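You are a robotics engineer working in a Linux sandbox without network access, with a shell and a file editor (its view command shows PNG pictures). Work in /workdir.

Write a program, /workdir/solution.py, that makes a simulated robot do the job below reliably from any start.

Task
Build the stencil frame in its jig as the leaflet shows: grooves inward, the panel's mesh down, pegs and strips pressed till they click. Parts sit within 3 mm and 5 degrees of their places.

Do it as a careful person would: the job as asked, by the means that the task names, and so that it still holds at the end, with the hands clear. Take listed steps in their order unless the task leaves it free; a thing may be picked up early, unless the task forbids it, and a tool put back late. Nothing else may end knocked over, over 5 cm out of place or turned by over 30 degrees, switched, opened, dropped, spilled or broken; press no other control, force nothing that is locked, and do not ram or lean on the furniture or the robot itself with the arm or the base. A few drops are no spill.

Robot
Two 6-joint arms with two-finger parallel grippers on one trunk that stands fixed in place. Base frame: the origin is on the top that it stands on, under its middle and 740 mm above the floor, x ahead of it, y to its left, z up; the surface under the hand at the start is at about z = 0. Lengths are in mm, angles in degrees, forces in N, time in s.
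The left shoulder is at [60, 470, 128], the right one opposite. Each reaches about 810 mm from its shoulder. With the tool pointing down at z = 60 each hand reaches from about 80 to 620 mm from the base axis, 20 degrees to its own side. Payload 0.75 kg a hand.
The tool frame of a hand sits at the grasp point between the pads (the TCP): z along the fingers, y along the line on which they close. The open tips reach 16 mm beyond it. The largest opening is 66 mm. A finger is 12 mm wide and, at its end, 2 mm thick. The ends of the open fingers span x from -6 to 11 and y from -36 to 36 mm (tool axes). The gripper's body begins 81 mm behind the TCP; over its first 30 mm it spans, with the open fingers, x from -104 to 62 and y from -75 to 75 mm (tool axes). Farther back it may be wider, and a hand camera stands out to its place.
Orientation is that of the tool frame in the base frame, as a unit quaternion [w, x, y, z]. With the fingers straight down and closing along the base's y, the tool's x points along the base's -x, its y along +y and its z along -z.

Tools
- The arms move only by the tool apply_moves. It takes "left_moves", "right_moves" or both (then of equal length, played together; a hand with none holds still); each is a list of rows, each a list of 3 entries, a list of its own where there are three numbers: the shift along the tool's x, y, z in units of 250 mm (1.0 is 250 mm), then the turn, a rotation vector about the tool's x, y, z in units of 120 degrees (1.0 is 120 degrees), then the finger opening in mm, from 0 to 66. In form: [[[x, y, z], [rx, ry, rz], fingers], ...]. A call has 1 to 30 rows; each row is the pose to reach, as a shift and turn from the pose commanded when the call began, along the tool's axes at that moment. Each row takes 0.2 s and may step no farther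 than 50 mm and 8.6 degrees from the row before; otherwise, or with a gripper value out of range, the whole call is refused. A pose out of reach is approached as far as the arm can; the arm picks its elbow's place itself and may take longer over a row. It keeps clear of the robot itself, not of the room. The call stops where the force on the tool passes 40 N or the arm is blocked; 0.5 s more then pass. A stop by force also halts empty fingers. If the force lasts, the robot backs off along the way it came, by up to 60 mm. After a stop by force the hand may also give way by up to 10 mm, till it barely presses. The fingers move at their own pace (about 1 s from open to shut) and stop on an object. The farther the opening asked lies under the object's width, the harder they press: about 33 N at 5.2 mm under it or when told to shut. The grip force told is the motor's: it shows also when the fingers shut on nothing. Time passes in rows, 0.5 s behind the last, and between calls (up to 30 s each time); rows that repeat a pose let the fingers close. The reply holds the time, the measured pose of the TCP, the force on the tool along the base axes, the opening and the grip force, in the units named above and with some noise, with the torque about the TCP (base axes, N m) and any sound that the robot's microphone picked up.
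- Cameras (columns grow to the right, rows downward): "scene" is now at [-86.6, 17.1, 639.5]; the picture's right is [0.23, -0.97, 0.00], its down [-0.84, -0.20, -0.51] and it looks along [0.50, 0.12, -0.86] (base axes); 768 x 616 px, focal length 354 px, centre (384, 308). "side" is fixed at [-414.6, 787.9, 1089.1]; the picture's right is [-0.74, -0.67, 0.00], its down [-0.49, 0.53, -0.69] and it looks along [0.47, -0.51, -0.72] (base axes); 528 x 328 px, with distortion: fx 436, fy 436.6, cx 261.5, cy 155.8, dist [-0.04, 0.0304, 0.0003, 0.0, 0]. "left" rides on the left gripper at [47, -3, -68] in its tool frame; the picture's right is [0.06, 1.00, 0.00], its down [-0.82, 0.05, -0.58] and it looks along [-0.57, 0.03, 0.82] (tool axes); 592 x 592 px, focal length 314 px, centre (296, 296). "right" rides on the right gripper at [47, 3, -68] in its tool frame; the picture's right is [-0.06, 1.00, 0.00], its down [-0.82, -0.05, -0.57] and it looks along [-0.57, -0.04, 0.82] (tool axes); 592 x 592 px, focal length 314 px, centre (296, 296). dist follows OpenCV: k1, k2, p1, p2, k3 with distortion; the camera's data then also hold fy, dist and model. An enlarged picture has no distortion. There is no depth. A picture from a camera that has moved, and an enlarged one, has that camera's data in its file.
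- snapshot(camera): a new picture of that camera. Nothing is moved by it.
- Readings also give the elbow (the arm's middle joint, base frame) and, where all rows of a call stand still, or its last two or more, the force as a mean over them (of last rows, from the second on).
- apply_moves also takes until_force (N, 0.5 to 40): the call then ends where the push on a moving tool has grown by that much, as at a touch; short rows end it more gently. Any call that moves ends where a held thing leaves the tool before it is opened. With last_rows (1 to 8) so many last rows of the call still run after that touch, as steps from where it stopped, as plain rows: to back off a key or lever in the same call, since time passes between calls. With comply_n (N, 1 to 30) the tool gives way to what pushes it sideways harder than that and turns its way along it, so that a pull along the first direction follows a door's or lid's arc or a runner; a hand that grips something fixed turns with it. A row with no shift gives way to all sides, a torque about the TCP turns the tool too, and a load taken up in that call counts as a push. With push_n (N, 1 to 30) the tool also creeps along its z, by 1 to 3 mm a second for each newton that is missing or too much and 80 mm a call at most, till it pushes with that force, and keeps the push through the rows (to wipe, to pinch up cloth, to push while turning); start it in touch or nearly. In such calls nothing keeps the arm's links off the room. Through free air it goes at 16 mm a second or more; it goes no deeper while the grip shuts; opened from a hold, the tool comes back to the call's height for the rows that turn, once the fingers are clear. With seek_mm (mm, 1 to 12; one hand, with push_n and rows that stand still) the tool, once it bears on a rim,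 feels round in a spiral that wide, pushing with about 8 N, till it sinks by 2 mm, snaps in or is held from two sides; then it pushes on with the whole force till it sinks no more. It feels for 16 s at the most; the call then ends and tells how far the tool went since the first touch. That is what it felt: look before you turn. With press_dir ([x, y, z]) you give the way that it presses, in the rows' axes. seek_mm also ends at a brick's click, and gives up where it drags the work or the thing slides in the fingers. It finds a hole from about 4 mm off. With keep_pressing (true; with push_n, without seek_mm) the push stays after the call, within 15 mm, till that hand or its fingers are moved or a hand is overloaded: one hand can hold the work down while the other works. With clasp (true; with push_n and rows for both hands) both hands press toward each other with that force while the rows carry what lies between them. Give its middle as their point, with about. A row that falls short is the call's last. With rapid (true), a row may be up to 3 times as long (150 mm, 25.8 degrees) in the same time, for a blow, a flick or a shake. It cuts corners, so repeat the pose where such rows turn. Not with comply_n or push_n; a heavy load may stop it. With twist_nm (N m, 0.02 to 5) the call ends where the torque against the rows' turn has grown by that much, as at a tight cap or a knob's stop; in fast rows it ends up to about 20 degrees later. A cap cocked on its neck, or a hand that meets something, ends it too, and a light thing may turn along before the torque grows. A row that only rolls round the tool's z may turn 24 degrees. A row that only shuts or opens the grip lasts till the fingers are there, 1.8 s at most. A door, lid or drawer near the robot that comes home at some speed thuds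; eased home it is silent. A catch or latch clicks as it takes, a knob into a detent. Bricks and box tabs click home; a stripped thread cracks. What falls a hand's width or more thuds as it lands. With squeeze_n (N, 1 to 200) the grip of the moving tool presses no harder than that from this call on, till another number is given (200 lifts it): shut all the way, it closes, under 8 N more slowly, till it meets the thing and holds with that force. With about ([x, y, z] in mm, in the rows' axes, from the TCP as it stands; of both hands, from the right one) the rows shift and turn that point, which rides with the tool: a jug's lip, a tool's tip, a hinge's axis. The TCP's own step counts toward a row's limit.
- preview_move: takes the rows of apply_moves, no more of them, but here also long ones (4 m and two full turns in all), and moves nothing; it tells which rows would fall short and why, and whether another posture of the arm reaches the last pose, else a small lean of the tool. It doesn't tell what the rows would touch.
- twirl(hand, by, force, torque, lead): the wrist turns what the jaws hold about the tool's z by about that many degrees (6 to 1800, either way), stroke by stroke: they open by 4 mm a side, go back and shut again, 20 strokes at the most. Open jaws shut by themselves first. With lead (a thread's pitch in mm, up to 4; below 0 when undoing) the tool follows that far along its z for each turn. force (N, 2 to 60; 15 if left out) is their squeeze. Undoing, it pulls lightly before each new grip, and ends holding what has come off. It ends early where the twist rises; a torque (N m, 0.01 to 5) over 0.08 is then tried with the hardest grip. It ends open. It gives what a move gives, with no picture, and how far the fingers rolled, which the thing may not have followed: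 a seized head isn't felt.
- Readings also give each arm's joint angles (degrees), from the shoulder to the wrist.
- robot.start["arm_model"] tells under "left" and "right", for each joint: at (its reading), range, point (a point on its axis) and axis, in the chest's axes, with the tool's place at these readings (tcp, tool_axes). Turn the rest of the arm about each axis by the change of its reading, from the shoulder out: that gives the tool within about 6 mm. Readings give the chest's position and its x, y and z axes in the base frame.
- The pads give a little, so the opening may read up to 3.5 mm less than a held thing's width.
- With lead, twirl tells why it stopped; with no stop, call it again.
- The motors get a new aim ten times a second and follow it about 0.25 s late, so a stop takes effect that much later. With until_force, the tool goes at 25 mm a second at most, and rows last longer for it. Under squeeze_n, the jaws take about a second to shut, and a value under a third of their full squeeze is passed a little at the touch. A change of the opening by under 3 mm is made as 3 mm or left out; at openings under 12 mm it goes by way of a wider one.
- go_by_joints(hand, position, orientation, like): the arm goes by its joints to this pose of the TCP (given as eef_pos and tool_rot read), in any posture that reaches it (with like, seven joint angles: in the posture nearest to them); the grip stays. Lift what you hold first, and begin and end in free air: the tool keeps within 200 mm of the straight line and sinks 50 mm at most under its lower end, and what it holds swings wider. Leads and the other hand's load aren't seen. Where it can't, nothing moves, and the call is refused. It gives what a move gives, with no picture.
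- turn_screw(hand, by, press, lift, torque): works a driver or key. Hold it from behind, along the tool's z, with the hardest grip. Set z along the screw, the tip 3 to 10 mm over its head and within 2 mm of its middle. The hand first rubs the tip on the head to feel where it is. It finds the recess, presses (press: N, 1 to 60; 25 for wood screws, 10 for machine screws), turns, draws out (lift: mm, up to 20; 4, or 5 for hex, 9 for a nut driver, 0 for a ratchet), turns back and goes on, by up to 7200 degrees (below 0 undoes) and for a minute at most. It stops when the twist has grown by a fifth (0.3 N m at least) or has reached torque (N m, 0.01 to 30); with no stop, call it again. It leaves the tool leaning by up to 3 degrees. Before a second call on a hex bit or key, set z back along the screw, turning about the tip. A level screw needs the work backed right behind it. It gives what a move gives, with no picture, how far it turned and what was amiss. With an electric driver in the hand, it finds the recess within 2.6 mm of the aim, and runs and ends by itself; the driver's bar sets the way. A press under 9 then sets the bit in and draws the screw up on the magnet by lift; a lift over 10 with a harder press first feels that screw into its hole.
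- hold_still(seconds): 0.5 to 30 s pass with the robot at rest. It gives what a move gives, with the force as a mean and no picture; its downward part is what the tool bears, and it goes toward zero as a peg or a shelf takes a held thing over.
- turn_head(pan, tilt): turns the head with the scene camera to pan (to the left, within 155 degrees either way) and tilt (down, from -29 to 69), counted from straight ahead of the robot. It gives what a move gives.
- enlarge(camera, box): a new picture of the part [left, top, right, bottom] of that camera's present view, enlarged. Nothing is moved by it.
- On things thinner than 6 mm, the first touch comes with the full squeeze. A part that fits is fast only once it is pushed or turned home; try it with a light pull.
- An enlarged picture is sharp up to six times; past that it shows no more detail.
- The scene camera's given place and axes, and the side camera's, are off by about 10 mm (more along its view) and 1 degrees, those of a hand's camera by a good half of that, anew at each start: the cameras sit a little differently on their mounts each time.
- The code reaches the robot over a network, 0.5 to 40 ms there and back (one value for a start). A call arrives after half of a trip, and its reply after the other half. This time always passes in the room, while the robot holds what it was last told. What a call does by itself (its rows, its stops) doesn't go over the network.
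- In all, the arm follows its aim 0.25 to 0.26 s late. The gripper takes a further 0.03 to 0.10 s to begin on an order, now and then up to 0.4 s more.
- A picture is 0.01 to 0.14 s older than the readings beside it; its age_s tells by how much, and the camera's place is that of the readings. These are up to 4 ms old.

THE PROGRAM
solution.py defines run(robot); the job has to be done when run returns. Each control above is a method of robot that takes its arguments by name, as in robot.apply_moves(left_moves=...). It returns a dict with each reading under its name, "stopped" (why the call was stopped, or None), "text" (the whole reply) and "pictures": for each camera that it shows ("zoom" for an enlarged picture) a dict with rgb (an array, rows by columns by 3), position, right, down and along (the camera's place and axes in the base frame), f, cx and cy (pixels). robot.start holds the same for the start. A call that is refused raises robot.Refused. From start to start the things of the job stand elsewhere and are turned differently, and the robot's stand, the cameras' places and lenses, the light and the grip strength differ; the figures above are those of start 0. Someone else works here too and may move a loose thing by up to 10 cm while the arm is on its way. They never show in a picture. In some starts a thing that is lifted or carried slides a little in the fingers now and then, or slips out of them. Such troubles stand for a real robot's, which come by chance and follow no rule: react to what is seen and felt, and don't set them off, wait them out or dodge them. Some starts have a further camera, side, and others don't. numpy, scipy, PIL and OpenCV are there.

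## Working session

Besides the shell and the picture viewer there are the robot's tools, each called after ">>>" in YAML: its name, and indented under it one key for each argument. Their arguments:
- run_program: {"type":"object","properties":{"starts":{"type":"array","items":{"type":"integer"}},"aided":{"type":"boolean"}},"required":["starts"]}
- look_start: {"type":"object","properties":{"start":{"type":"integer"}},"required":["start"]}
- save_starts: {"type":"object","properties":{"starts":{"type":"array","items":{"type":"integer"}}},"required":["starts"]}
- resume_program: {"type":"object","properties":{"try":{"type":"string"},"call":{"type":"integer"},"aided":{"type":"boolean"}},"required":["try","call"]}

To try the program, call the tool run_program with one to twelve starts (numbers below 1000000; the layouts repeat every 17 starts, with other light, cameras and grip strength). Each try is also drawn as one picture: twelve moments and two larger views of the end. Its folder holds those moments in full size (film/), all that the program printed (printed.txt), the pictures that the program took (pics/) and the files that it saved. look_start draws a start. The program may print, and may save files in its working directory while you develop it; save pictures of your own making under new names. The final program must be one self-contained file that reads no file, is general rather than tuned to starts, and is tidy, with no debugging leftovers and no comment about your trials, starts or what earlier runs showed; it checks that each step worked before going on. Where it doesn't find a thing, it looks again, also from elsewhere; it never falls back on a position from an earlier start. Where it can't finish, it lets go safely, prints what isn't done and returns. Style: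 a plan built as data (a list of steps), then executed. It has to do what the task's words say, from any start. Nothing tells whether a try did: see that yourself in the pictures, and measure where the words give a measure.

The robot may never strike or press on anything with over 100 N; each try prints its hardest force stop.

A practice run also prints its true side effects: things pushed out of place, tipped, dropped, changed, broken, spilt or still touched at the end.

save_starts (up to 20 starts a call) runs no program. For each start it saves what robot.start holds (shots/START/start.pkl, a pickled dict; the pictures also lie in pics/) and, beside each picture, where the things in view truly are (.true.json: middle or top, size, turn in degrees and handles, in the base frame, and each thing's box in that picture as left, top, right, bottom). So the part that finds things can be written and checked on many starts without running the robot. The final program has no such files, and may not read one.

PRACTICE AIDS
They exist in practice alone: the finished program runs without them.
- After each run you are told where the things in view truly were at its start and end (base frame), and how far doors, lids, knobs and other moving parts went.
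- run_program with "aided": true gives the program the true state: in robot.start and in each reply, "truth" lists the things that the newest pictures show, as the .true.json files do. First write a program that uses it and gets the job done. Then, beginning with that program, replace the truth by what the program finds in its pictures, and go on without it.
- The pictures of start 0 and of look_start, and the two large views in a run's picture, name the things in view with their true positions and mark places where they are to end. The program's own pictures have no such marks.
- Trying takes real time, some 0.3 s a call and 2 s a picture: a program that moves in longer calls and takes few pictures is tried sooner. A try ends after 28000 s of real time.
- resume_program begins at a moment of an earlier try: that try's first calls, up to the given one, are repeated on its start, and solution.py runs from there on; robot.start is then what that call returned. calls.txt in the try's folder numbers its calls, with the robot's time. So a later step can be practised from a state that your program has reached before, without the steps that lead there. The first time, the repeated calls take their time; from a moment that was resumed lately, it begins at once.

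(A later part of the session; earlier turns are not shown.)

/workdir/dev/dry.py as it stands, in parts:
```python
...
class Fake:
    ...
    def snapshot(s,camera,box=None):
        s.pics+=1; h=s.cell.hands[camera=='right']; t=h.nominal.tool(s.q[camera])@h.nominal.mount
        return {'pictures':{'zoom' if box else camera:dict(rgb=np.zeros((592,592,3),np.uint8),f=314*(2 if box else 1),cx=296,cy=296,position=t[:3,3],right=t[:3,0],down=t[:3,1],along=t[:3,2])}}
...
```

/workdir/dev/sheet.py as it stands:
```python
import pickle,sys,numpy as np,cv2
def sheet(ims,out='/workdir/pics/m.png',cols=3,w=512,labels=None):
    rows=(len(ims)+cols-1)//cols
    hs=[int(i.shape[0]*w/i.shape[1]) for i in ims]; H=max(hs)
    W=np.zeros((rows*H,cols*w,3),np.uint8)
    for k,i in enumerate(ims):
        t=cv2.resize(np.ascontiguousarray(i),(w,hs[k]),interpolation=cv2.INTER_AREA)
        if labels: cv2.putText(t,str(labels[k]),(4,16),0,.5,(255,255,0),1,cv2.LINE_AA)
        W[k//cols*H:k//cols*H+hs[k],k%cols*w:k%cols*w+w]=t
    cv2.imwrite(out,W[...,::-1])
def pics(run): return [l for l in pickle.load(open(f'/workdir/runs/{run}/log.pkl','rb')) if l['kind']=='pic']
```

View /workdir/pics/m.png

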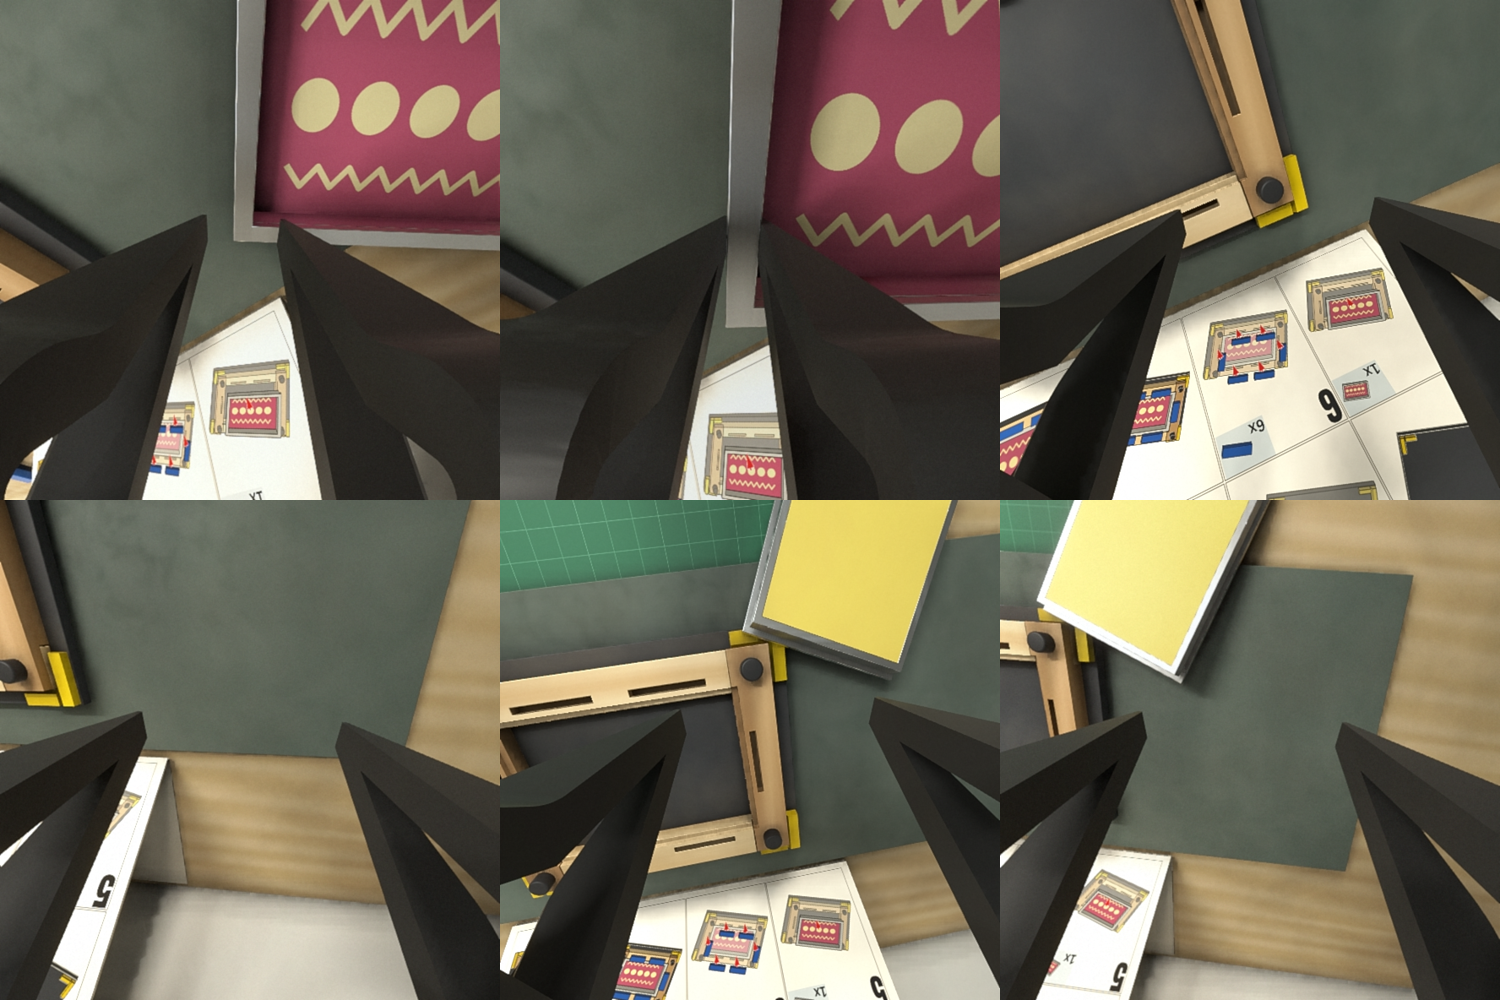

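```bash
cd /workdir && cat > solution.py <<'E'
def run(robot):
    print(robot.start['text'][:1500])
    for t in robot.start.get('truth') or []:
        if 'panel' in t['name']: print(t)
    r=robot.snapshot(camera='scene')
    for t in r.get('truth') or []:
        if 'panel' in t['name']: print(t)
E
head -5 dev/dry.py dev/rdry.py dev/routes.py dev/mkcells.py dev/chains.py dev/t_plan.py | cut -c1-220; ls exp
```

```text
==> dev/dry.py <==
"""Dry run: ideal arms, blank pictures, vision returns its guess."""
import sys; sys.path.insert(0,'/workdir/dev')
import load, traceback
from load import *
G=load._G

==> dev/rdry.py <==
"""Dry runs on random layouts: rdry.py SEEDS... ; parts in all resting attitudes, anywhere on the table."""
import sys; sys.argv.append('-f'); sys.path.insert(0,'/workdir/dev')
from dry import *
import dry
def scatter(c,rng):

==> dev/routes.py <==
"""routes.py RUN: replays a try and prints the travels that pass close to things"""
import sys; sys.path.insert(0,'/workdir/dev')
from replay import *
np.set_printoptions(precision=0,suppress=True,linewidth=200)
def patch(G):

==> dev/mkcells.py <==
import sys; sys.path.insert(0,'/workdir/dev')
from load import *
ST=pickle.load(open('/workdir/dev/station.pkl','rb'))
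G0=Terrain().plus([(s,ORIGIN) for s in STATION]).grown(-3); out={}
for s in range(17):

==> dev/chains.py <==
import glob,re,sys
for f in sorted(glob.glob(f'/workdir/runs/{sys.argv[1]}*/out.txt')):
    cur=[];step=''
    def flush():
        plans=[l for l in cur if l.startswith('  plan')]

==> dev/t_plan.py <==
import sys; sys.path.insert(0,'/workdir/dev')
from load import *
L=pickle.load(open('/workdir/dev/layouts.pkl','rb')); start=pickle.load(open('/workdir/shots/0/start.pkl','rb'))
class R: start=start
def fake(s):
body.py
chaos.py
e1.py
e2.py
log.py
nudge.py
resume.py
servo.py
steps.py
```

>>> resume_program:
  try: "040_start185"
  call: 455
  aided: true

```text
start 185: the program ran to its end; ended at 782 s after 1 calls; force stops 0; side effects: none; picture: runs/041_start185/film.png
truly, at the start (base frame, mm): long frame bar middle [174.0, 241.0, 16.0], turned -71.0 degrees; short frame bar middle [448.0, -415.0, 19.0], turned -90.0 degrees; long frame bar middle [299.0, 180.0, 19.0], turned -90.0 degrees; short frame bar middle [510.0, -415.0, 19.0], turned -90.0 degrees; stencil panel middle [487.0, 229.0, 19.0], turned 47.0 degrees; corner peg middle [142.0, -291.0, 9.0], turned 134.0 degrees; corner peg middle [551.0, -399.0, 9.0], turned 4.0 degrees; corner peg middle [374.0, -415.0, 18.0], turned -86.0 degrees; corner peg middle [267.0, -523.0, 18.0], turned -178.0 degrees; locking strip middle [295.0, -355.0, 21.0], turned -90.0 degrees; locking strip middle [373.0, -558.0, 18.0], turned -155.0 degrees; locking strip middle [576.0, -459.0, 9.0], turned -2.0 degrees; locking strip middle [248.0, -595.0, 8.0], turned -78.0 degrees; locking strip middle [376.0, -320.0, 20.0], turned 62.0 degrees; locking strip middle [368.0, -476.0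, 17.0], turned 87.0 degrees; frame parts board middle [370.0, -120.0, 12.0], turned -90.0 degrees
truly, at the end (base frame, mm): long frame bar middle [453.0, -120.0, 33.0], turned 90.0 degrees; short frame bar middle [370.0, -234.0, 33.0], turned 0.0 degrees; long frame bar middle [287.0, -121.0, 33.0], turned -90.0 degrees; short frame bar middle [369.0, -8.0, 33.0], turned -180.0 degrees; stencil panel middle [195.0, 94.0, 27.0], turned 156.0 degrees; corner peg middle [454.0, -233.0, 40.0], turned -91.0 degrees; corner peg middle [287.0, -234.0, 41.0], turned 18.0 degrees; corner peg middle [286.0, -8.0, 40.0], turned 161.0 degrees; corner peg middle [452.0, -7.0, 40.0], turned -16.0 degrees; locking strip middle [295.0, -355.0, 21.0], turned -90.0 degrees; locking strip middle [373.0, -558.0, 18.0], turned -155.0 degrees; locking strip middle [576.0, -459.0, 9.0], turned -2.0 degrees; locking strip middle [248.0, -595.0, 8.0], turned -78.0 degrees; locking strip middle [375.0, -320.0, 20.0], turned 63.0 degrees; locking strip middle [368.0, -476.0, 17.0], turned 87.0 degrees; frame jig middle [370.0, -120.0, 21.0], turned -90.0 degrees
clock: 781.6
left_eef_pos: [373.4, 73.3, 332.3]
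left_tool_rot: [0.269, 0.791, 0.549, 0.02]
left_ft_force: [2.9, -3.0, 3.1]
left_torque: [0.02, 0.11, -0.01]
left_grip_width: 0.0
left_grasp_force: 22.8
left_joint angles: [51.9, 11.1, 0.0, 61.1, -0.6, 76.5, -58.6]
left_elbow: [131.9, 379.0, 411.1]
right_eef_pos: [311.5, -535.9, 299.1]
right_tool_rot: [-0.002, 0.131, 0.991, 0.0]
right_ft_force: [-4.2, 0.9, -5.2]
right_torque: [-0.12, -0.27, -0.03]
right_grip_width: 0.0
right_grasp_force: 25.3
right_joint angles: [-14.6, -17.2, 0.0, 94.4, 0.0, 103.1, 0.3]
right_elbow: [28.7, -461.9, 432.1]
left joints allow a turn about the tool's z of: [110.0, -230.0]
chest position: [-0.0, 0.2, 128.0]
chest axes: [[1.0, 0.0, 0.0], [0.0, 1.0, 0.0], [0.0, 0.0, 1.0]]
head pan, tilt: [0.0, 52.0]
heard: thud
stopped in row 21 (left hand): the held thing left the tool; the commanded pose is now the measured one
{'name': 'stencil panel', 'centre': [195.0, 94.0, 27.0], 'size': [199.0, 139.0, 20.0], 'yaw': 156.0, 'tilt': 170, 'foot_top_z': [0.0, 53.0]}
{'name': 'stencil panel', 'centre': [195.0, 94.0, 27.0], 'size': [199.0, 139.0, 20.0], 'yaw': 156.0, 'tilt': 170, 'foot_top_z': [0.0, 53.0]}
```

```bash
cd /workdir && cp /tmp/final_040.py solution.py && cat dev/dry.py dev/rdry.py dev/load.py
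```

```text
"""Dry run: ideal arms, blank pictures, vision returns its guess."""
import sys; sys.path.insert(0,'/workdir/dev')
import load, traceback
from load import *
G=load._G
L=pickle.load(open('/workdir/dev/layouts.pkl','rb')); start0=pickle.load(open('/workdir/shots/0/start.pkl','rb'))
V='-v' in sys.argv
G['say']=lambda *a: print(*[round(float(x),2) if isinstance(x,(float,np.floating)) else x for x in a]) if V else None
G['show']=lambda t:''
class Fake:
    Refused=RuntimeError
    def __init__(s):
        s.start=start0; s.n=0; s.rows=0; s.pics=0; s.arms={'left':Arm(1),'right':Arm(-1)}; s.open={'left':66,'right':66}; s.width={'left':0,'right':0}; s.cmd={}; s.q={}
    def reply(s):
        r={'stopped':None,'text':'','sound':''}
        for h in s.cell.hands:
            t=h.nominal.tool(s.q[h.name]); n=h.name
            r.update({n+'_joint angles':np.insert(s.q[n]*h.signs,2,0),n+'_eef_pos':t[:3,3],n+'_tool_rot':np.roll(Rotation.from_matrix(t[:3,:3]).as_quat(),1),n+'_grip_width':s.open[n],n+'_grasp_force':0,n+'_ft_force':0})
        return r
    def move(s,n,t):
        h=s.cell.hands[n=='right']; c=h.nominal.joints(t); assert np.isfinite(c).all(),'unreachable'
        s.cmd[n]=t; lo,hi=c+h.trail(c,1),c+h.trail(c,-1); s.q[n]=np.clip(s.q[n],lo,hi)
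    def go_by_joints(s,hand,position,orientation,like): s.move(hand,pose(Rotation.from_quat(np.roll(orientation,-1)).as_matrix(),position)); s.n+=1; return s.reply()
    def apply_moves(s,**k):
        s.n+=1
        for key,rows in k.items():
            n=key[:-6]; c=last=s.cmd[n]; s.rows+=len(rows)
            for a,b,o in rows:
                t=c@pose(turn(np.array(b)*120),np.array(a)*250); d=gap(last,t); assert norm(d[:3])<50 and norm(d[3:])<8.6 and type(o) is float; last=t; s.move(n,t)
                if o>s.width[n]: s.width[n]=0
                s.open[n]=max(o,s.width[n])
        return s.reply()
    def snapshot(s,camera,box=None):
        s.pics+=1; h=s.cell.hands[camera=='right']; t=h.nominal.tool(s.q[camera])@h.nominal.mount
        return {'pictures':{'zoom' if box else camera:dict(rgb=np.zeros((592,592,3),np.uint8),f=314*(2 if box else 1),cx=296,cy=296,position=t[:3,3],right=t[:3,0],down=t[:3,1],along=t[:3,2])}}
    enlarge=snapshot
def fake(s):
    r=Fake(); r.clock=0; c=r.cell=Cell(r); base=c.base=true_base(s); c.calibrated=c.hands
    c.stand(base,ORIGIN,ORIGIN)
    for h in c.hands: h.q=r.q[h.name]=c.parked(h)
    for h in c.hands: h.anchor(c.parked(h))
    c.parts=[Part(k,a) for k,a in L[s]]; return c,r
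G['blame']=lambda e:[(f.name,f.lineno) for f in traceback.extract_tb(e.__traceback__)[1:]] if isinstance(e,Trouble) else traceback.format_exc()
G['say']=lambda *a: print(*[round(float(x),2) if isinstance(x,(float,np.floating)) else x for x in a]) if V or a[0] in('TROUBLE','    NO HELPER') else None
Cell.head_view=lambda c:[c.park(h) for h in c.hands]
G['search']=lambda *a:[]
Cell.seen_again=lambda c,p,v:p.pose
Cell.survey=lambda *a:None
_bear=Hand.bear_down
def bear(h,*a):
    z=_bear(h,*a); h.clicked=h.held is None; return z
Hand.bear_down=bear
G['support']=lambda *a:.9
G['rated']=lambda kind,guess,*a,**k: Part(kind,guess,.9,100)
if '-f' in sys.argv:
    Look.fit=lambda s,guess,pivot,doubt,reach,held:(.9,False,guess,[v.camera for v in s.views],[b.pose for b in s.bars])
    G['fit_pose']=lambda *a:(0,0)
Cell.sight=lambda *a:True
_close=G['close_on']
def close_on(hand,part,hold): hand.robot.width[hand.name]=hold.width; _close(hand,part,hold)
G['close_on']=close_on
if __name__=='__main__':
  for s in [int(a) for a in sys.argv[1:] if a[0]!='-'] or range(17):
    c,r=fake(s); t0=time.time()
    if '-d' in sys.argv:
        _bring=G.setdefault('_bring',G['bring']); seen=set()
        def flaky(cell,part):
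            if id(part) not in seen: seen.add(id(part)); raise Trouble('test')
            _bring(cell,part)
        G['bring']=flaky
    plan=build_plan(c); execute(c,plan); print([p.name for p in plan if not p.done()],end=' ')
    print(s,'calls',r.n,'rows',r.rows,'pics',r.pics,'cpu',round(time.time()-t0),flush=True)
"""Dry runs on random layouts: rdry.py SEEDS... ; parts in all resting attitudes, anywhere on the table."""
import sys; sys.argv.append('-f'); sys.path.insert(0,'/workdir/dev')
from dry import *
import dry
def scatter(c,rng):
    parts=[]; c.parts=parts
    for kind,n in sorted(KIT.items(),key=lambda k:k[0]!='panel'):
        for _ in range(n):
            for tries in range(20000):
                rot=rot_z(rng.uniform(0,360))@RESTING[kind][rng.integers(len(RESTING[kind]))]
                if kind=='panel' and rot[2,2]<.9: continue
                side={'long bar':1,'panel':1}.get(kind,-1)*(1 if rng.random()<.85 else -1)
                b=np.array([rng.uniform(130,560),side*rng.uniform(60,520)+c.y0*.7,0])
                at=pose(rot,carry(c.base,b)); room=c.room(); sk=carry(at,SHAPES[kind].skin(5)); under=room.terrain.clearance(sk)
                if room.wider(4).clearance(sk)<under-1 or sk[:,2].min()-under>BOARD_TOP+1: continue
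                at=shifted(at,-under*UP); sk=carry(at,SHAPES[kind].skin(5))
                h=[room.terrain.height[int(x+900),int(y+560)] for x,y,z in sk[::7]]
                if np.ptp(h)>1 and kind in SMALL: continue
                if np.mean(np.array(h)>max(h)-1)<.7: continue
                if distance_from(room.posts,sk[None])[0]<12 or distance_from([(PEDESTALS,c.base)],sk[None])[0]<5: continue
                if min(norm(b[:2]-(60,y)) for y in (470,-470))<190: continue
                if any(Part(kind,at).overlaps(p) for p in parts): continue
                parts.append(Part(kind,at)); break
_route=G['route']
def route(hand,goal,room,bodies,detours,least):
    r=_route(hand,goal,room,bodies,detours,least)
    if r is None:
        ends=np.array([hand.q,goal]); print('NOWAY',hand.name,hand.held and hand.held.kind,ends.round().tolist(),room.for_travel(hand,ends,bodies).T.round(1).tolist(),hand.arm.tool(ends)[:,:3,3].round().tolist(),hand.arm.tool(ends)[:,:3,2].round(2).tolist())
        spares=np.minimum(room.for_travel(hand,ends,bodies)-3,8).T[...,None]; out=[]
        for postures,height,pace in ways_to(hand,goal,room,detours,least):
            checked=rows_through(hand.arm,postures,.4); tools,wanted=hand.arm.tool(checked),np.outer(height,np.ones(len(checked)))
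            for end,spare in zip(hand.arm.tool(ends),spares):
                aside,away=moved(end,tools),norm(tools[:,:3,3]-end[:3,3],axis=1)
                wanted=np.min([wanted,spare+2*aside,np.maximum(spare,0)+away/6],0); wanted[0,(aside<5)&(tools[:,2,3]>end[2,3]-1)]=-np.inf
            have=room.for_travel(hand,checked,bodies); k,i=np.unravel_index(np.argmin(have-wanted),have.shape); o=max(hand.opening,hand.asked)
            out.append((round((have-wanted).min(),1),'over' if k==0 else 'beside',int(i),len(checked),round(have[k,i],1),tools[i,:3,3].round().tolist(),room.for_arm(hand.arm,checked[i:i+1],o)[k].round(),apart(tools[i:i+1],o,bodies).T.round().tolist()))
        for o in sorted(out,key=lambda o:-o[0])[:3]: print('   ',*o)
    return r
G['route']=route
for seed in [int(a) for a in sys.argv[1:] if a[0]!='-']:
    rng=np.random.default_rng(seed); s=int(rng.integers(17)); c,r=fake(s); c.y0=Y0[s]; scatter(c,rng); t0=time.time()
    plan=build_plan(c); execute(c,plan); und=[p.name for p in plan if not p.done()]
    print(und[:1],'seed',seed,'calls',r.n,'rows',r.rows,'cpu',round(time.time()-t0),flush=True)
    if und:
        im=cv2.applyColorMap((c.room().terrain.height.T[::-1]*4).clip(0,255).astype(np.uint8),cv2.COLORMAP_JET); cv2.imwrite(f'/tmp/lay{seed}.png',im)
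    if und: print([(p.kind,carry(inverse(c.base),p.pose[:3,3]).round().tolist(),p.pose[2,:3].round(1).tolist()) for p in c.loose() if p.kind in und[0]])
import glob,pickle,sys,time,json,os
_G=globals()
for _f in sorted(glob.glob('/workdir/src/*.py')): exec(compile(open(_f).read(),_f,'exec'),_G)
from sheet import sheet,pics
np.set_printoptions(precision=2,suppress=True,linewidth=170)
def draw(traces,k=1,gamma=.7,spread=.3):
    v=traces[0].view; im=(255*(v.rgb/255.)**gamma).astype(np.uint8)
    im=cv2.resize(im,None,fx=k,fy=k,interpolation=cv2.INTER_CUBIC)
    for t in traces:
        if not t.count or t.view is not v: continue
        s=t.match(np.zeros(t.count),spread)[2]
        for p,q in zip(t.pixel,s): cv2.circle(im,tuple((((p+.5)*k-.5)*16).round().astype(int).tolist()),20,(0,255,0) if q>.3 else (255,0,0),-1,cv2.LINE_AA,4)
    return im
def loadpic(f):
    d=json.load(open(f[:-4]+'.json')); d['rgb']=cv2.imread(f)[...,::-1].copy(); return d
def scene_tiles(s):
    return [loadpic(f) for f in sorted(glob.glob(f'/workdir/runs/0{"09" if s<12 else "10"}_start{s}/pics/*_zoom.png'))]
def truth(s):
    T={}
    for f in glob.glob(f'/workdir/shots/{s}/pics/*.true.json'):
        for t in json.load(open(f))['things']: T[t['name'],tuple(t['centre'])]=t
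    return list(T.values())
Y0={s:80 for s in range(17)}; Y0.update({3:30,4:30,5:180,13:180,6:-120,15:-120,16:-120,14:-20})
KIND={'long frame bar':'long bar','short frame bar':'short bar','stencil panel':'panel','corner peg':'peg','locking strip':'strip'}
def true_base(s): return inverse(pose(rot_z(-90),[370,Y0[s%17],0]))
```

```bash
cd /workdir && cat src/g_hand.py src/e_arm.py
```

```text
# ---------------------------------------------------------------- driving one arm

SAG = np.array([0, 0.21, 0.12, 0.65, 0.5, 0])               # degrees for each N m of the arm's weight
STICKING = np.array([0.18, 0.62, 0.58, 0.2, 0.3, 0.27])     # degrees that a joint trails its command
SCATTER = np.array([0.1, 0.14, 0.2, 0.15, 0.18, 0.18])      # how exactly a joint goes where it is sent
STIFFNESS = np.array([3.3, 3.3, 4.1, 1.5, 1.5, 0.8])        # N m for each degree
JOINT_SETS = np.array(list(itertools.product((False, True), repeat=6)))[1:]
WIDE = 66.0
STAND_BACK = 55     # a gripper comes and goes along its fingers for so many mm


def back(distance):
    """A move of the tool backward along its fingers."""
    return pose(at=(0, 0, -distance))


class Trouble(Exception):
    """A step did not go as planned."""


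class Hand:
    """One arm: keeps track of its command, and makes up for the sag and friction of its joints."""

    def __init__(self, robot, name):
        self.robot, self.name = robot, name
        self.side = 1 if name == 'left' else -1
        self.signs = np.array([-1, 1, 1, -1, 1, -1]) if name == 'left' else np.ones(6)
        self.nominal = self.arm = Arm(self.side)
        self.told_mount = self.nominal.mount        # the camera's place on the hand, as its pictures tell it
        self.learnt = np.zeros((2, 6))
        self.sightings, self.tint = [], np.ones(3)
        self.held, self.grip = None, ORIGIN         # the part in the fingers, and the tool's pose in that part's frame
        self.width = 0                              # the opening at which it was gripped
        self.clicked = False
        self.read(robot.start)
        self.asked = WIDE if self.opening > 60 else float(self.opening)
        self.command, self.sure = self.nominal.tool(self.q), False

    def read(self, reply):
        """Takes the joint angles that agree best with all readings."""
        self.reply = reply
        q = np.delete(reply[self.name + '_joint angles'], 2) * self.signs
        told = pose(Rotation.from_quat(np.roll(reply[self.name + '_tool_rot'], -1)).as_matrix(), reply[self.name + '_eef_pos'])
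        trust = np.array([1, 1, 1, 1.2, 1.2, 1.2])
        rows = np.vstack([self.nominal.slopes(q) * trust[:, None], 1.6 * np.eye(6)])
        self.q = q + np.linalg.lstsq(rows, np.r_[gap(self.nominal.tool(q), told) * trust, np.zeros(6)], rcond=None)[0]
        self.opening = reply[self.name + '_grip_width']
        self.clicked |= any(word in str(reply.get('heard')) for word in ('snap', 'click'))

    @property
    def tool(self):
        return self.arm.tool(self.q)

    def gripper(self):
        """The shapes of the gripper, each with its pose."""
        return [(fingers_at(round(self.opening * 2) * 5), self.tool), (PALM, self.tool)]

    def picture(self, zoom=1):
        """A view from the hand's camera, at the place where the arm's model puts it."""
        if zoom == 1:
            picture = self.robot.snapshot(camera=self.name)['pictures'][self.name]
            self.picture_size = np.array(picture['rgb'].shape[1::-1])
        else:
            box = np.outer((1 - 1 / zoom, 1 + 1 / zoom), self.picture_size / 2).astype(int)
            picture = self.robot.enlarge(camera=self.name, box=box.ravel().tolist())['pictures']['zoom']
        view = View(picture, tint=self.tint)
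        self.q = self.nominal.joints(view.told @ inverse(self.told_mount))
        view.posture, view.camera = self.q, self.tool @ self.arm.mount
        view.hiding = [(self.gripper()[0][0], inverse(self.arm.mount), 1.5)]
        return view

    def gauge_mount(self):
        """Compares the readings of the arm at rest with the place that its camera tells."""
        mounts = []
        for _ in range(5):
            self.read(self.robot.hold_still(seconds=0.5))
            mounts.append(inverse(self.nominal.tool(self.q)) @ self.picture().told)
        self.told_mount = nudged(mounts[0], gap(mounts[0], np.array(mounts)).mean(0))
        self.read(self.reply)

    def trail(self, q, way):
        """How far the joints end from their command after going up (1), down (-1) or nowhere (0)."""
        weight = self.nominal.weight_on_joints(q)
        sticking = STICKING + np.abs(weight) * (0, 0.087, 0, 0.1, 0.1, 0)
        return SAG * weight - way * sticking + (self.learnt[0] * (1 - way) + self.learnt[1] * (1 + way)) / 2

    def learn(self, goal, way, gain):
        miss = np.clip(self.q - goal, -1, 1)
        self.learnt = np.clip(self.learnt + gain * miss * [way < 0, way > 0], -1, 1)

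    def anchor(self, q):
        """Goes to a posture in free air by a call that leaves no doubt about the command."""
        command = self.nominal.tool(q)
        self.read(self.robot.go_by_joints(hand=self.name, position=command[:3, 3].tolist(),
                                          orientation=np.roll(Rotation.from_matrix(command[:3, :3]).as_quat(), 1).tolist(),
                                          like=np.insert(q * self.signs, 2, 0).tolist()))
        self.command, self.sure = command, not self.reply['stopped']

    def make_sure(self):
        if not self.sure:
            with contextlib.suppress(self.robot.Refused):
                self.anchor(self.q - self.trail(self.q, 0))

    def send(self, commands):
        """Plays commanded joint angles, one set a row. Tells whether they ran to their end."""
        if not np.isfinite(commands).all():
            raise Trouble(f'the {self.name} arm cannot reach there')
        poses = [self.command]
        for goal in self.nominal.tool(np.array(commands)):
            step = gap(poses[-1], goal)
            count = math.ceil(max(norm(step[:3]) / 48, norm(step[3:]) / 8.2, 1))
            poses += [nudged(poses[-1], step * (i + 1) / count) for i in range(count)]
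        for first in range(1, len(poses), 21):
            batch = np.array(poses[first:first + 21])
            rows = [[(s[:3, 3] / 250).tolist(), (turn_vec(s[:3, :3]) / 120).tolist(), self.asked]
                    for s in inverse(self.command) @ batch]
            self.read(self.robot.apply_moves(**{self.name + '_moves': rows}))
            self.command, cut_short = batch[-1], self.reply['stopped'] or 'out of reach' in self.reply['text']
            if cut_short:
                say('  SHORT', self.robot.n, self.q) if not self.reply['stopped'] else 0
                self.command, self.sure = self.nominal.tool(self.q - self.trail(self.q, 0)), False
            if self.held and abs(self.opening - self.width) > 4:
                raise Trouble(f'the {self.held.kind} has slipped in the fingers')
            if cut_short:
                return False
        return True

    def follow(self, path, rest=0):
        """Takes the joints through the postures of a path, one a row."""
        path = np.array(path)
        moves = np.diff(np.vstack([self.q, path]), axis=0)
        ways = np.sign(moves) * (np.abs(np.cumsum(moves[::-1], 0)[::-1]) + np.abs(np.cumsum(moves, 0)) > 0.2)
        commands = path - self.trail(path, ways)
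        done = self.send(list(commands) + [commands[-1]] * rest)
        if done and np.abs(self.q - path[-1]).max() < 1.5:
            self.learn(path[-1], ways[-1], 0.3)
        return done

    def line(self, goal, step=25):
        """The postures along the straight way to a pose of the tool, slowing toward its end."""
        way = gap(self.tool, goal)
        count = math.ceil(max(norm(way[:3]) / step, norm(way[3:]) / 5, 1)) + 1
        shares = np.minimum((np.arange(count) + 1) / (count - 0.7), 1)
        return self.arm.joints(np.array([nudged(self.tool, way * share) for share in shares]))

    def slide(self, goal, step=25, rest=0):
        path = self.line(goal, step) if np.isfinite(goal).all() else None
        if path is None or joint_room(path).min() < -8:
            raise Trouble(f'the {self.name} arm cannot go that way')
        return self.follow(path, rest)

    def creep(self, command, rows):
        """Changes the commanded joint angles evenly over some rows."""
        start = self.nominal.joints(self.command)
        return self.send([start + (command - start) * min(i / rows, 1) for i in range(1, rows + 2)])

    def ease(self, step, rows):
        """Turns some joints slowly by a step, and leaves the others where they stick."""
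        goal = self.q + step - self.trail(self.q + step, np.sign(step))
        return self.creep(np.where(step != 0, goal, self.nominal.joints(self.command)), rows)

    def bear_down(self, tool, point, forces, lowest, leeway):
        """Pushes a point of the tool down, ever harder, till it clicks, is low enough or slides off. Gives the height reached."""
        for force in forces:
            astray = carry(self.tool, point) - carry(tool, point)
            if norm(astray[:2]) > leeway:
                break
            aim = self.arm.joints(shifted(tool, np.r_[astray[:2] / 2, min(astray[2], 0)]))
            bend = -np.degrees(self.arm.slopes(aim, point)[2]) / 1000 * force / STIFFNESS
            before = carry(self.tool, point)[2]
            went = self.creep(aim + bend - self.trail(aim, np.clip(bend / 0.2, -1, 1)), 3)
            say('    push', self.name, force, carry(self.tool, point) - (*carry(tool, point)[:2], lowest), self.reply[self.name + '_ft_force'], self.clicked)
            if not went:
                return before
            if self.clicked or carry(self.tool, point)[2] < lowest:
                break
        reached = carry(self.tool, point)[2]
        self.creep(self.q - self.trail(self.q, 0), 2)
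        return reached

    def set_fingers(self, opening, rest=0):
        self.asked = float(np.clip(opening, 0, WIDE))
        return self.send([self.nominal.joints(self.command)] * (1 + rest))

    def settle(self, goal, point, slack, tries=10):
        """Brings a point of the tool to its goal by the fewest and finest joints. Gives what is left, in slacks; inf if blocked."""
        for attempt in range(tries + 1):
            miss = gap(self.tool @ pose(at=point), goal @ pose(at=point)) / slack
            left = max(norm(miss[:2]), np.abs(miss[2:]).max())
            if norm((miss * slack)[:3]) > 12:
                say('  FAR', miss * slack)
                return math.inf
            if left < 1 + 0.1 * attempt or attempt == tries:
                return left
            slopes = self.arm.slopes(self.q, point) / np.array(slack)[:, None]
            best = math.inf, np.zeros(6)
            for used in JOINT_SETS:
                step = np.zeros(6)
                step[used] = np.linalg.lstsq(slopes[:, used], miss, rcond=None)[0]
                cost = norm(miss - slopes @ step) ** 2 + 0.4 * norm(slopes * SCATTER * used) ** 2
                if cost < best[0] and np.abs(step).max() < 4:
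                    best = cost, step
            aim, way = self.q + best[1], np.sign(best[1])
            if not self.send([aim - self.trail(aim, way)] * 3):
                return math.inf
            self.learn(aim, way, 0.5)
# ---------------------------------------------------------------- arm kinematics

SHOULDER = np.array([60, 470, 128.])        # of the left arm; the right one is its mirror image
UPPER_ARM, UPPER_BEND = math.hypot(59.55, 300), math.degrees(math.atan2(59.55, 300))
FOREARM, HAND_LENGTH = 300.0, 199.74
JOINT_RANGE = np.array([[-120, -70, 20, -165, 14, -170], [120, 66, 168, 165, 121, 170.]])
CAMERA_MOUNT = {1: pose(turn((-28.08, -26.45, 83.6)), (45.7, -4.3, -68.65)),
                -1: pose(turn((-26.87, -28.56, 90.22)), (46.88, 3.48, -68.25))}
ERROR_SIZE = np.r_[0.5, 0.5, 0.6, 1.5, 1.5, 1.5,        # joint zeros
                   14, 14, 2, 0.2, 0.2, 1.0,            # place of the arm's foot beside the jig
                   1.5, 0.8, 1.2,                       # link lengths
                   0.4, 0.4, 0.4, 0.25, 0.25, 0.25,     # fingers on the wrist
                   4, 4, 4, 0.7, 0.7, 0.7]              # camera on the hand


def rotations(axis, angles):
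    """A stack of rotations about one coordinate axis."""
    c, s = np.cos(np.radians(angles)), np.sin(np.radians(angles))
    out = np.zeros(np.shape(angles) + (3, 3))
    i, j = (axis + 1) % 3, (axis + 2) % 3
    out[..., axis, axis], out[..., i, i], out[..., j, j], out[..., i, j], out[..., j, i] = 1, c, c, -s, s
    return out


class Arm:
    """Joint angles to tool poses and back, for stacks of them, with the given errors of build."""

    def __init__(self, side, base=ORIGIN, errors=0 * ERROR_SIZE):
        self.side, self.base, self.errors = side, base, errors
        self.zeros = errors[:6]
        self.foot = nudged(base @ pose(at=SHOULDER * (1, side, 1)), errors[6:12])
        self.stand_off, self.upper, self.fore = errors[12:15] + (0, UPPER_ARM, FOREARM)
        self.tip = nudged(pose(at=(0, 0, HAND_LENGTH)), errors[15:21])
        self.mount = nudged(CAMERA_MOUNT[side], errors[21:])

    def chain(self, q):
        """Elbow, wrist and tool pose."""
        q = np.asarray(q, float) + self.zeros
        waist = rotations(2, q[..., 0])
        elbow = waist[..., 0] * self.stand_off + (waist @ rotations(1, q[..., 1] + UPPER_BEND))[..., 2] * self.upper
        fore = waist @ rotations(1, q[..., 1] + q[..., 2])
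        wrist = np.zeros(q.shape[:-1] + (4, 4))
        wrist[..., :3, :3] = fore @ rotations(2, q[..., 3]) @ rotations(1, q[..., 4]) @ rotations(2, q[..., 5])
        wrist[..., :3, 3], wrist[..., 3, 3] = elbow + fore[..., 2] * self.fore, 1
        wrist = self.foot @ wrist
        return carry(self.foot, elbow), wrist[..., :3, 3], wrist @ self.tip

    def tool(self, q):
        return self.chain(q)[2]

    def joints(self, tool):
        """The angles with the elbow up and the wrist bent down; NaN where the arm is too short."""
        wrist = inverse(self.foot) @ tool @ inverse(self.tip)
        x, y, z = np.moveaxis(wrist[..., :3, 3], -1, 0)
        out = np.hypot(x, y) - self.stand_off
        cosine = (out ** 2 + z ** 2 - self.upper ** 2 - self.fore ** 2) / (2 * self.upper * self.fore)
        bend = np.arccos(np.where(np.abs(cosine) < 1, cosine, np.nan))
        lift = np.arctan2(out, z) - np.arctan2(self.fore * np.sin(bend), self.upper + self.fore * cosine)
        waist, lift, bend = np.degrees(np.arctan2(y, x)), np.degrees(lift), np.degrees(bend)
        w = rotations(1, -lift - bend) @ rotations(2, -waist) @ wrist[..., :3, :3]
        hand = np.degrees([np.arctan2(w[..., 1, 2], w[..., 0, 2]), np.arccos(np.clip(w[..., 2, 2], -1, 1)),
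                           np.arctan2(w[..., 2, 1], -w[..., 2, 0])])
        return np.stack([waist, lift - UPPER_BEND, bend + UPPER_BEND, *hand], -1) - self.zeros

    def slopes(self, q, point=(0, 0, 0)):
        """How a point of the tool shifts and turns for a degree of each joint."""
        tools = self.tool(q + np.vstack([np.zeros(6), 0.01 * np.eye(6)])) @ pose(at=point)
        return gap(tools[0], tools[1:]).T / 0.01

    def weight_on_joints(self, q):
        """The torque of gravity on each joint, in N m."""
        elbow, wrist, tool = self.chain(q[..., None, :] + np.vstack([np.zeros(6), 0.01 * np.eye(6)]))
        energy = 7.9 * elbow[..., 2] + 7.9 * wrist[..., 2] + 3.5 * tool[..., 2, 3]
        return (energy[..., :1] - energy[..., 1:]) / 1000 / math.radians(0.01)


def joint_room(q):
    """Degrees to the nearest joint limit; below 0 for postures that can't be taken."""
    return np.nan_to_num(np.minimum(q - JOINT_RANGE[0], JOINT_RANGE[1] - q).min(-1), nan=-99)


def calibrated(arm, sightings):
    """The arm whose errors explain best where its camera was found: joint angles, pose and covariance for each."""
    q, found = np.array([s[0] for s in sightings]), np.array([s[1] for s in sightings])
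    floor = np.diag([0.25, 0.25, 0.25, 0.06, 0.06, 0.06]) ** 2
    whiten = np.array([np.linalg.inv(np.linalg.cholesky(3 * s[2] + floor)) for s in sightings])

    def misses(errors):
        tried = Arm(arm.side, arm.base, errors)
        return (whiten @ gap(tried.tool(q) @ tried.mount, found)[..., None])[..., 0]

    errors, weight = arm.errors, np.ones(len(q))
    for _ in range(3):
        miss = misses(errors)
        slope = np.stack([(miss - misses(errors + d)) / 0.01 for d in np.diag(ERROR_SIZE) * 0.01], -1)
        for _ in range(4):
            normal = np.eye(len(errors)) + np.einsum('n,nij,nik->jk', weight, slope, slope)
            step = np.linalg.solve(normal, np.einsum('n,nij,ni->j', weight, slope, miss) - errors / ERROR_SIZE)
            weight = 1 / (1 + ((miss - slope @ step) ** 2).sum(1) / 15)
        errors = errors + step * ERROR_SIZE
    return Arm(arm.side, arm.base, errors)
```

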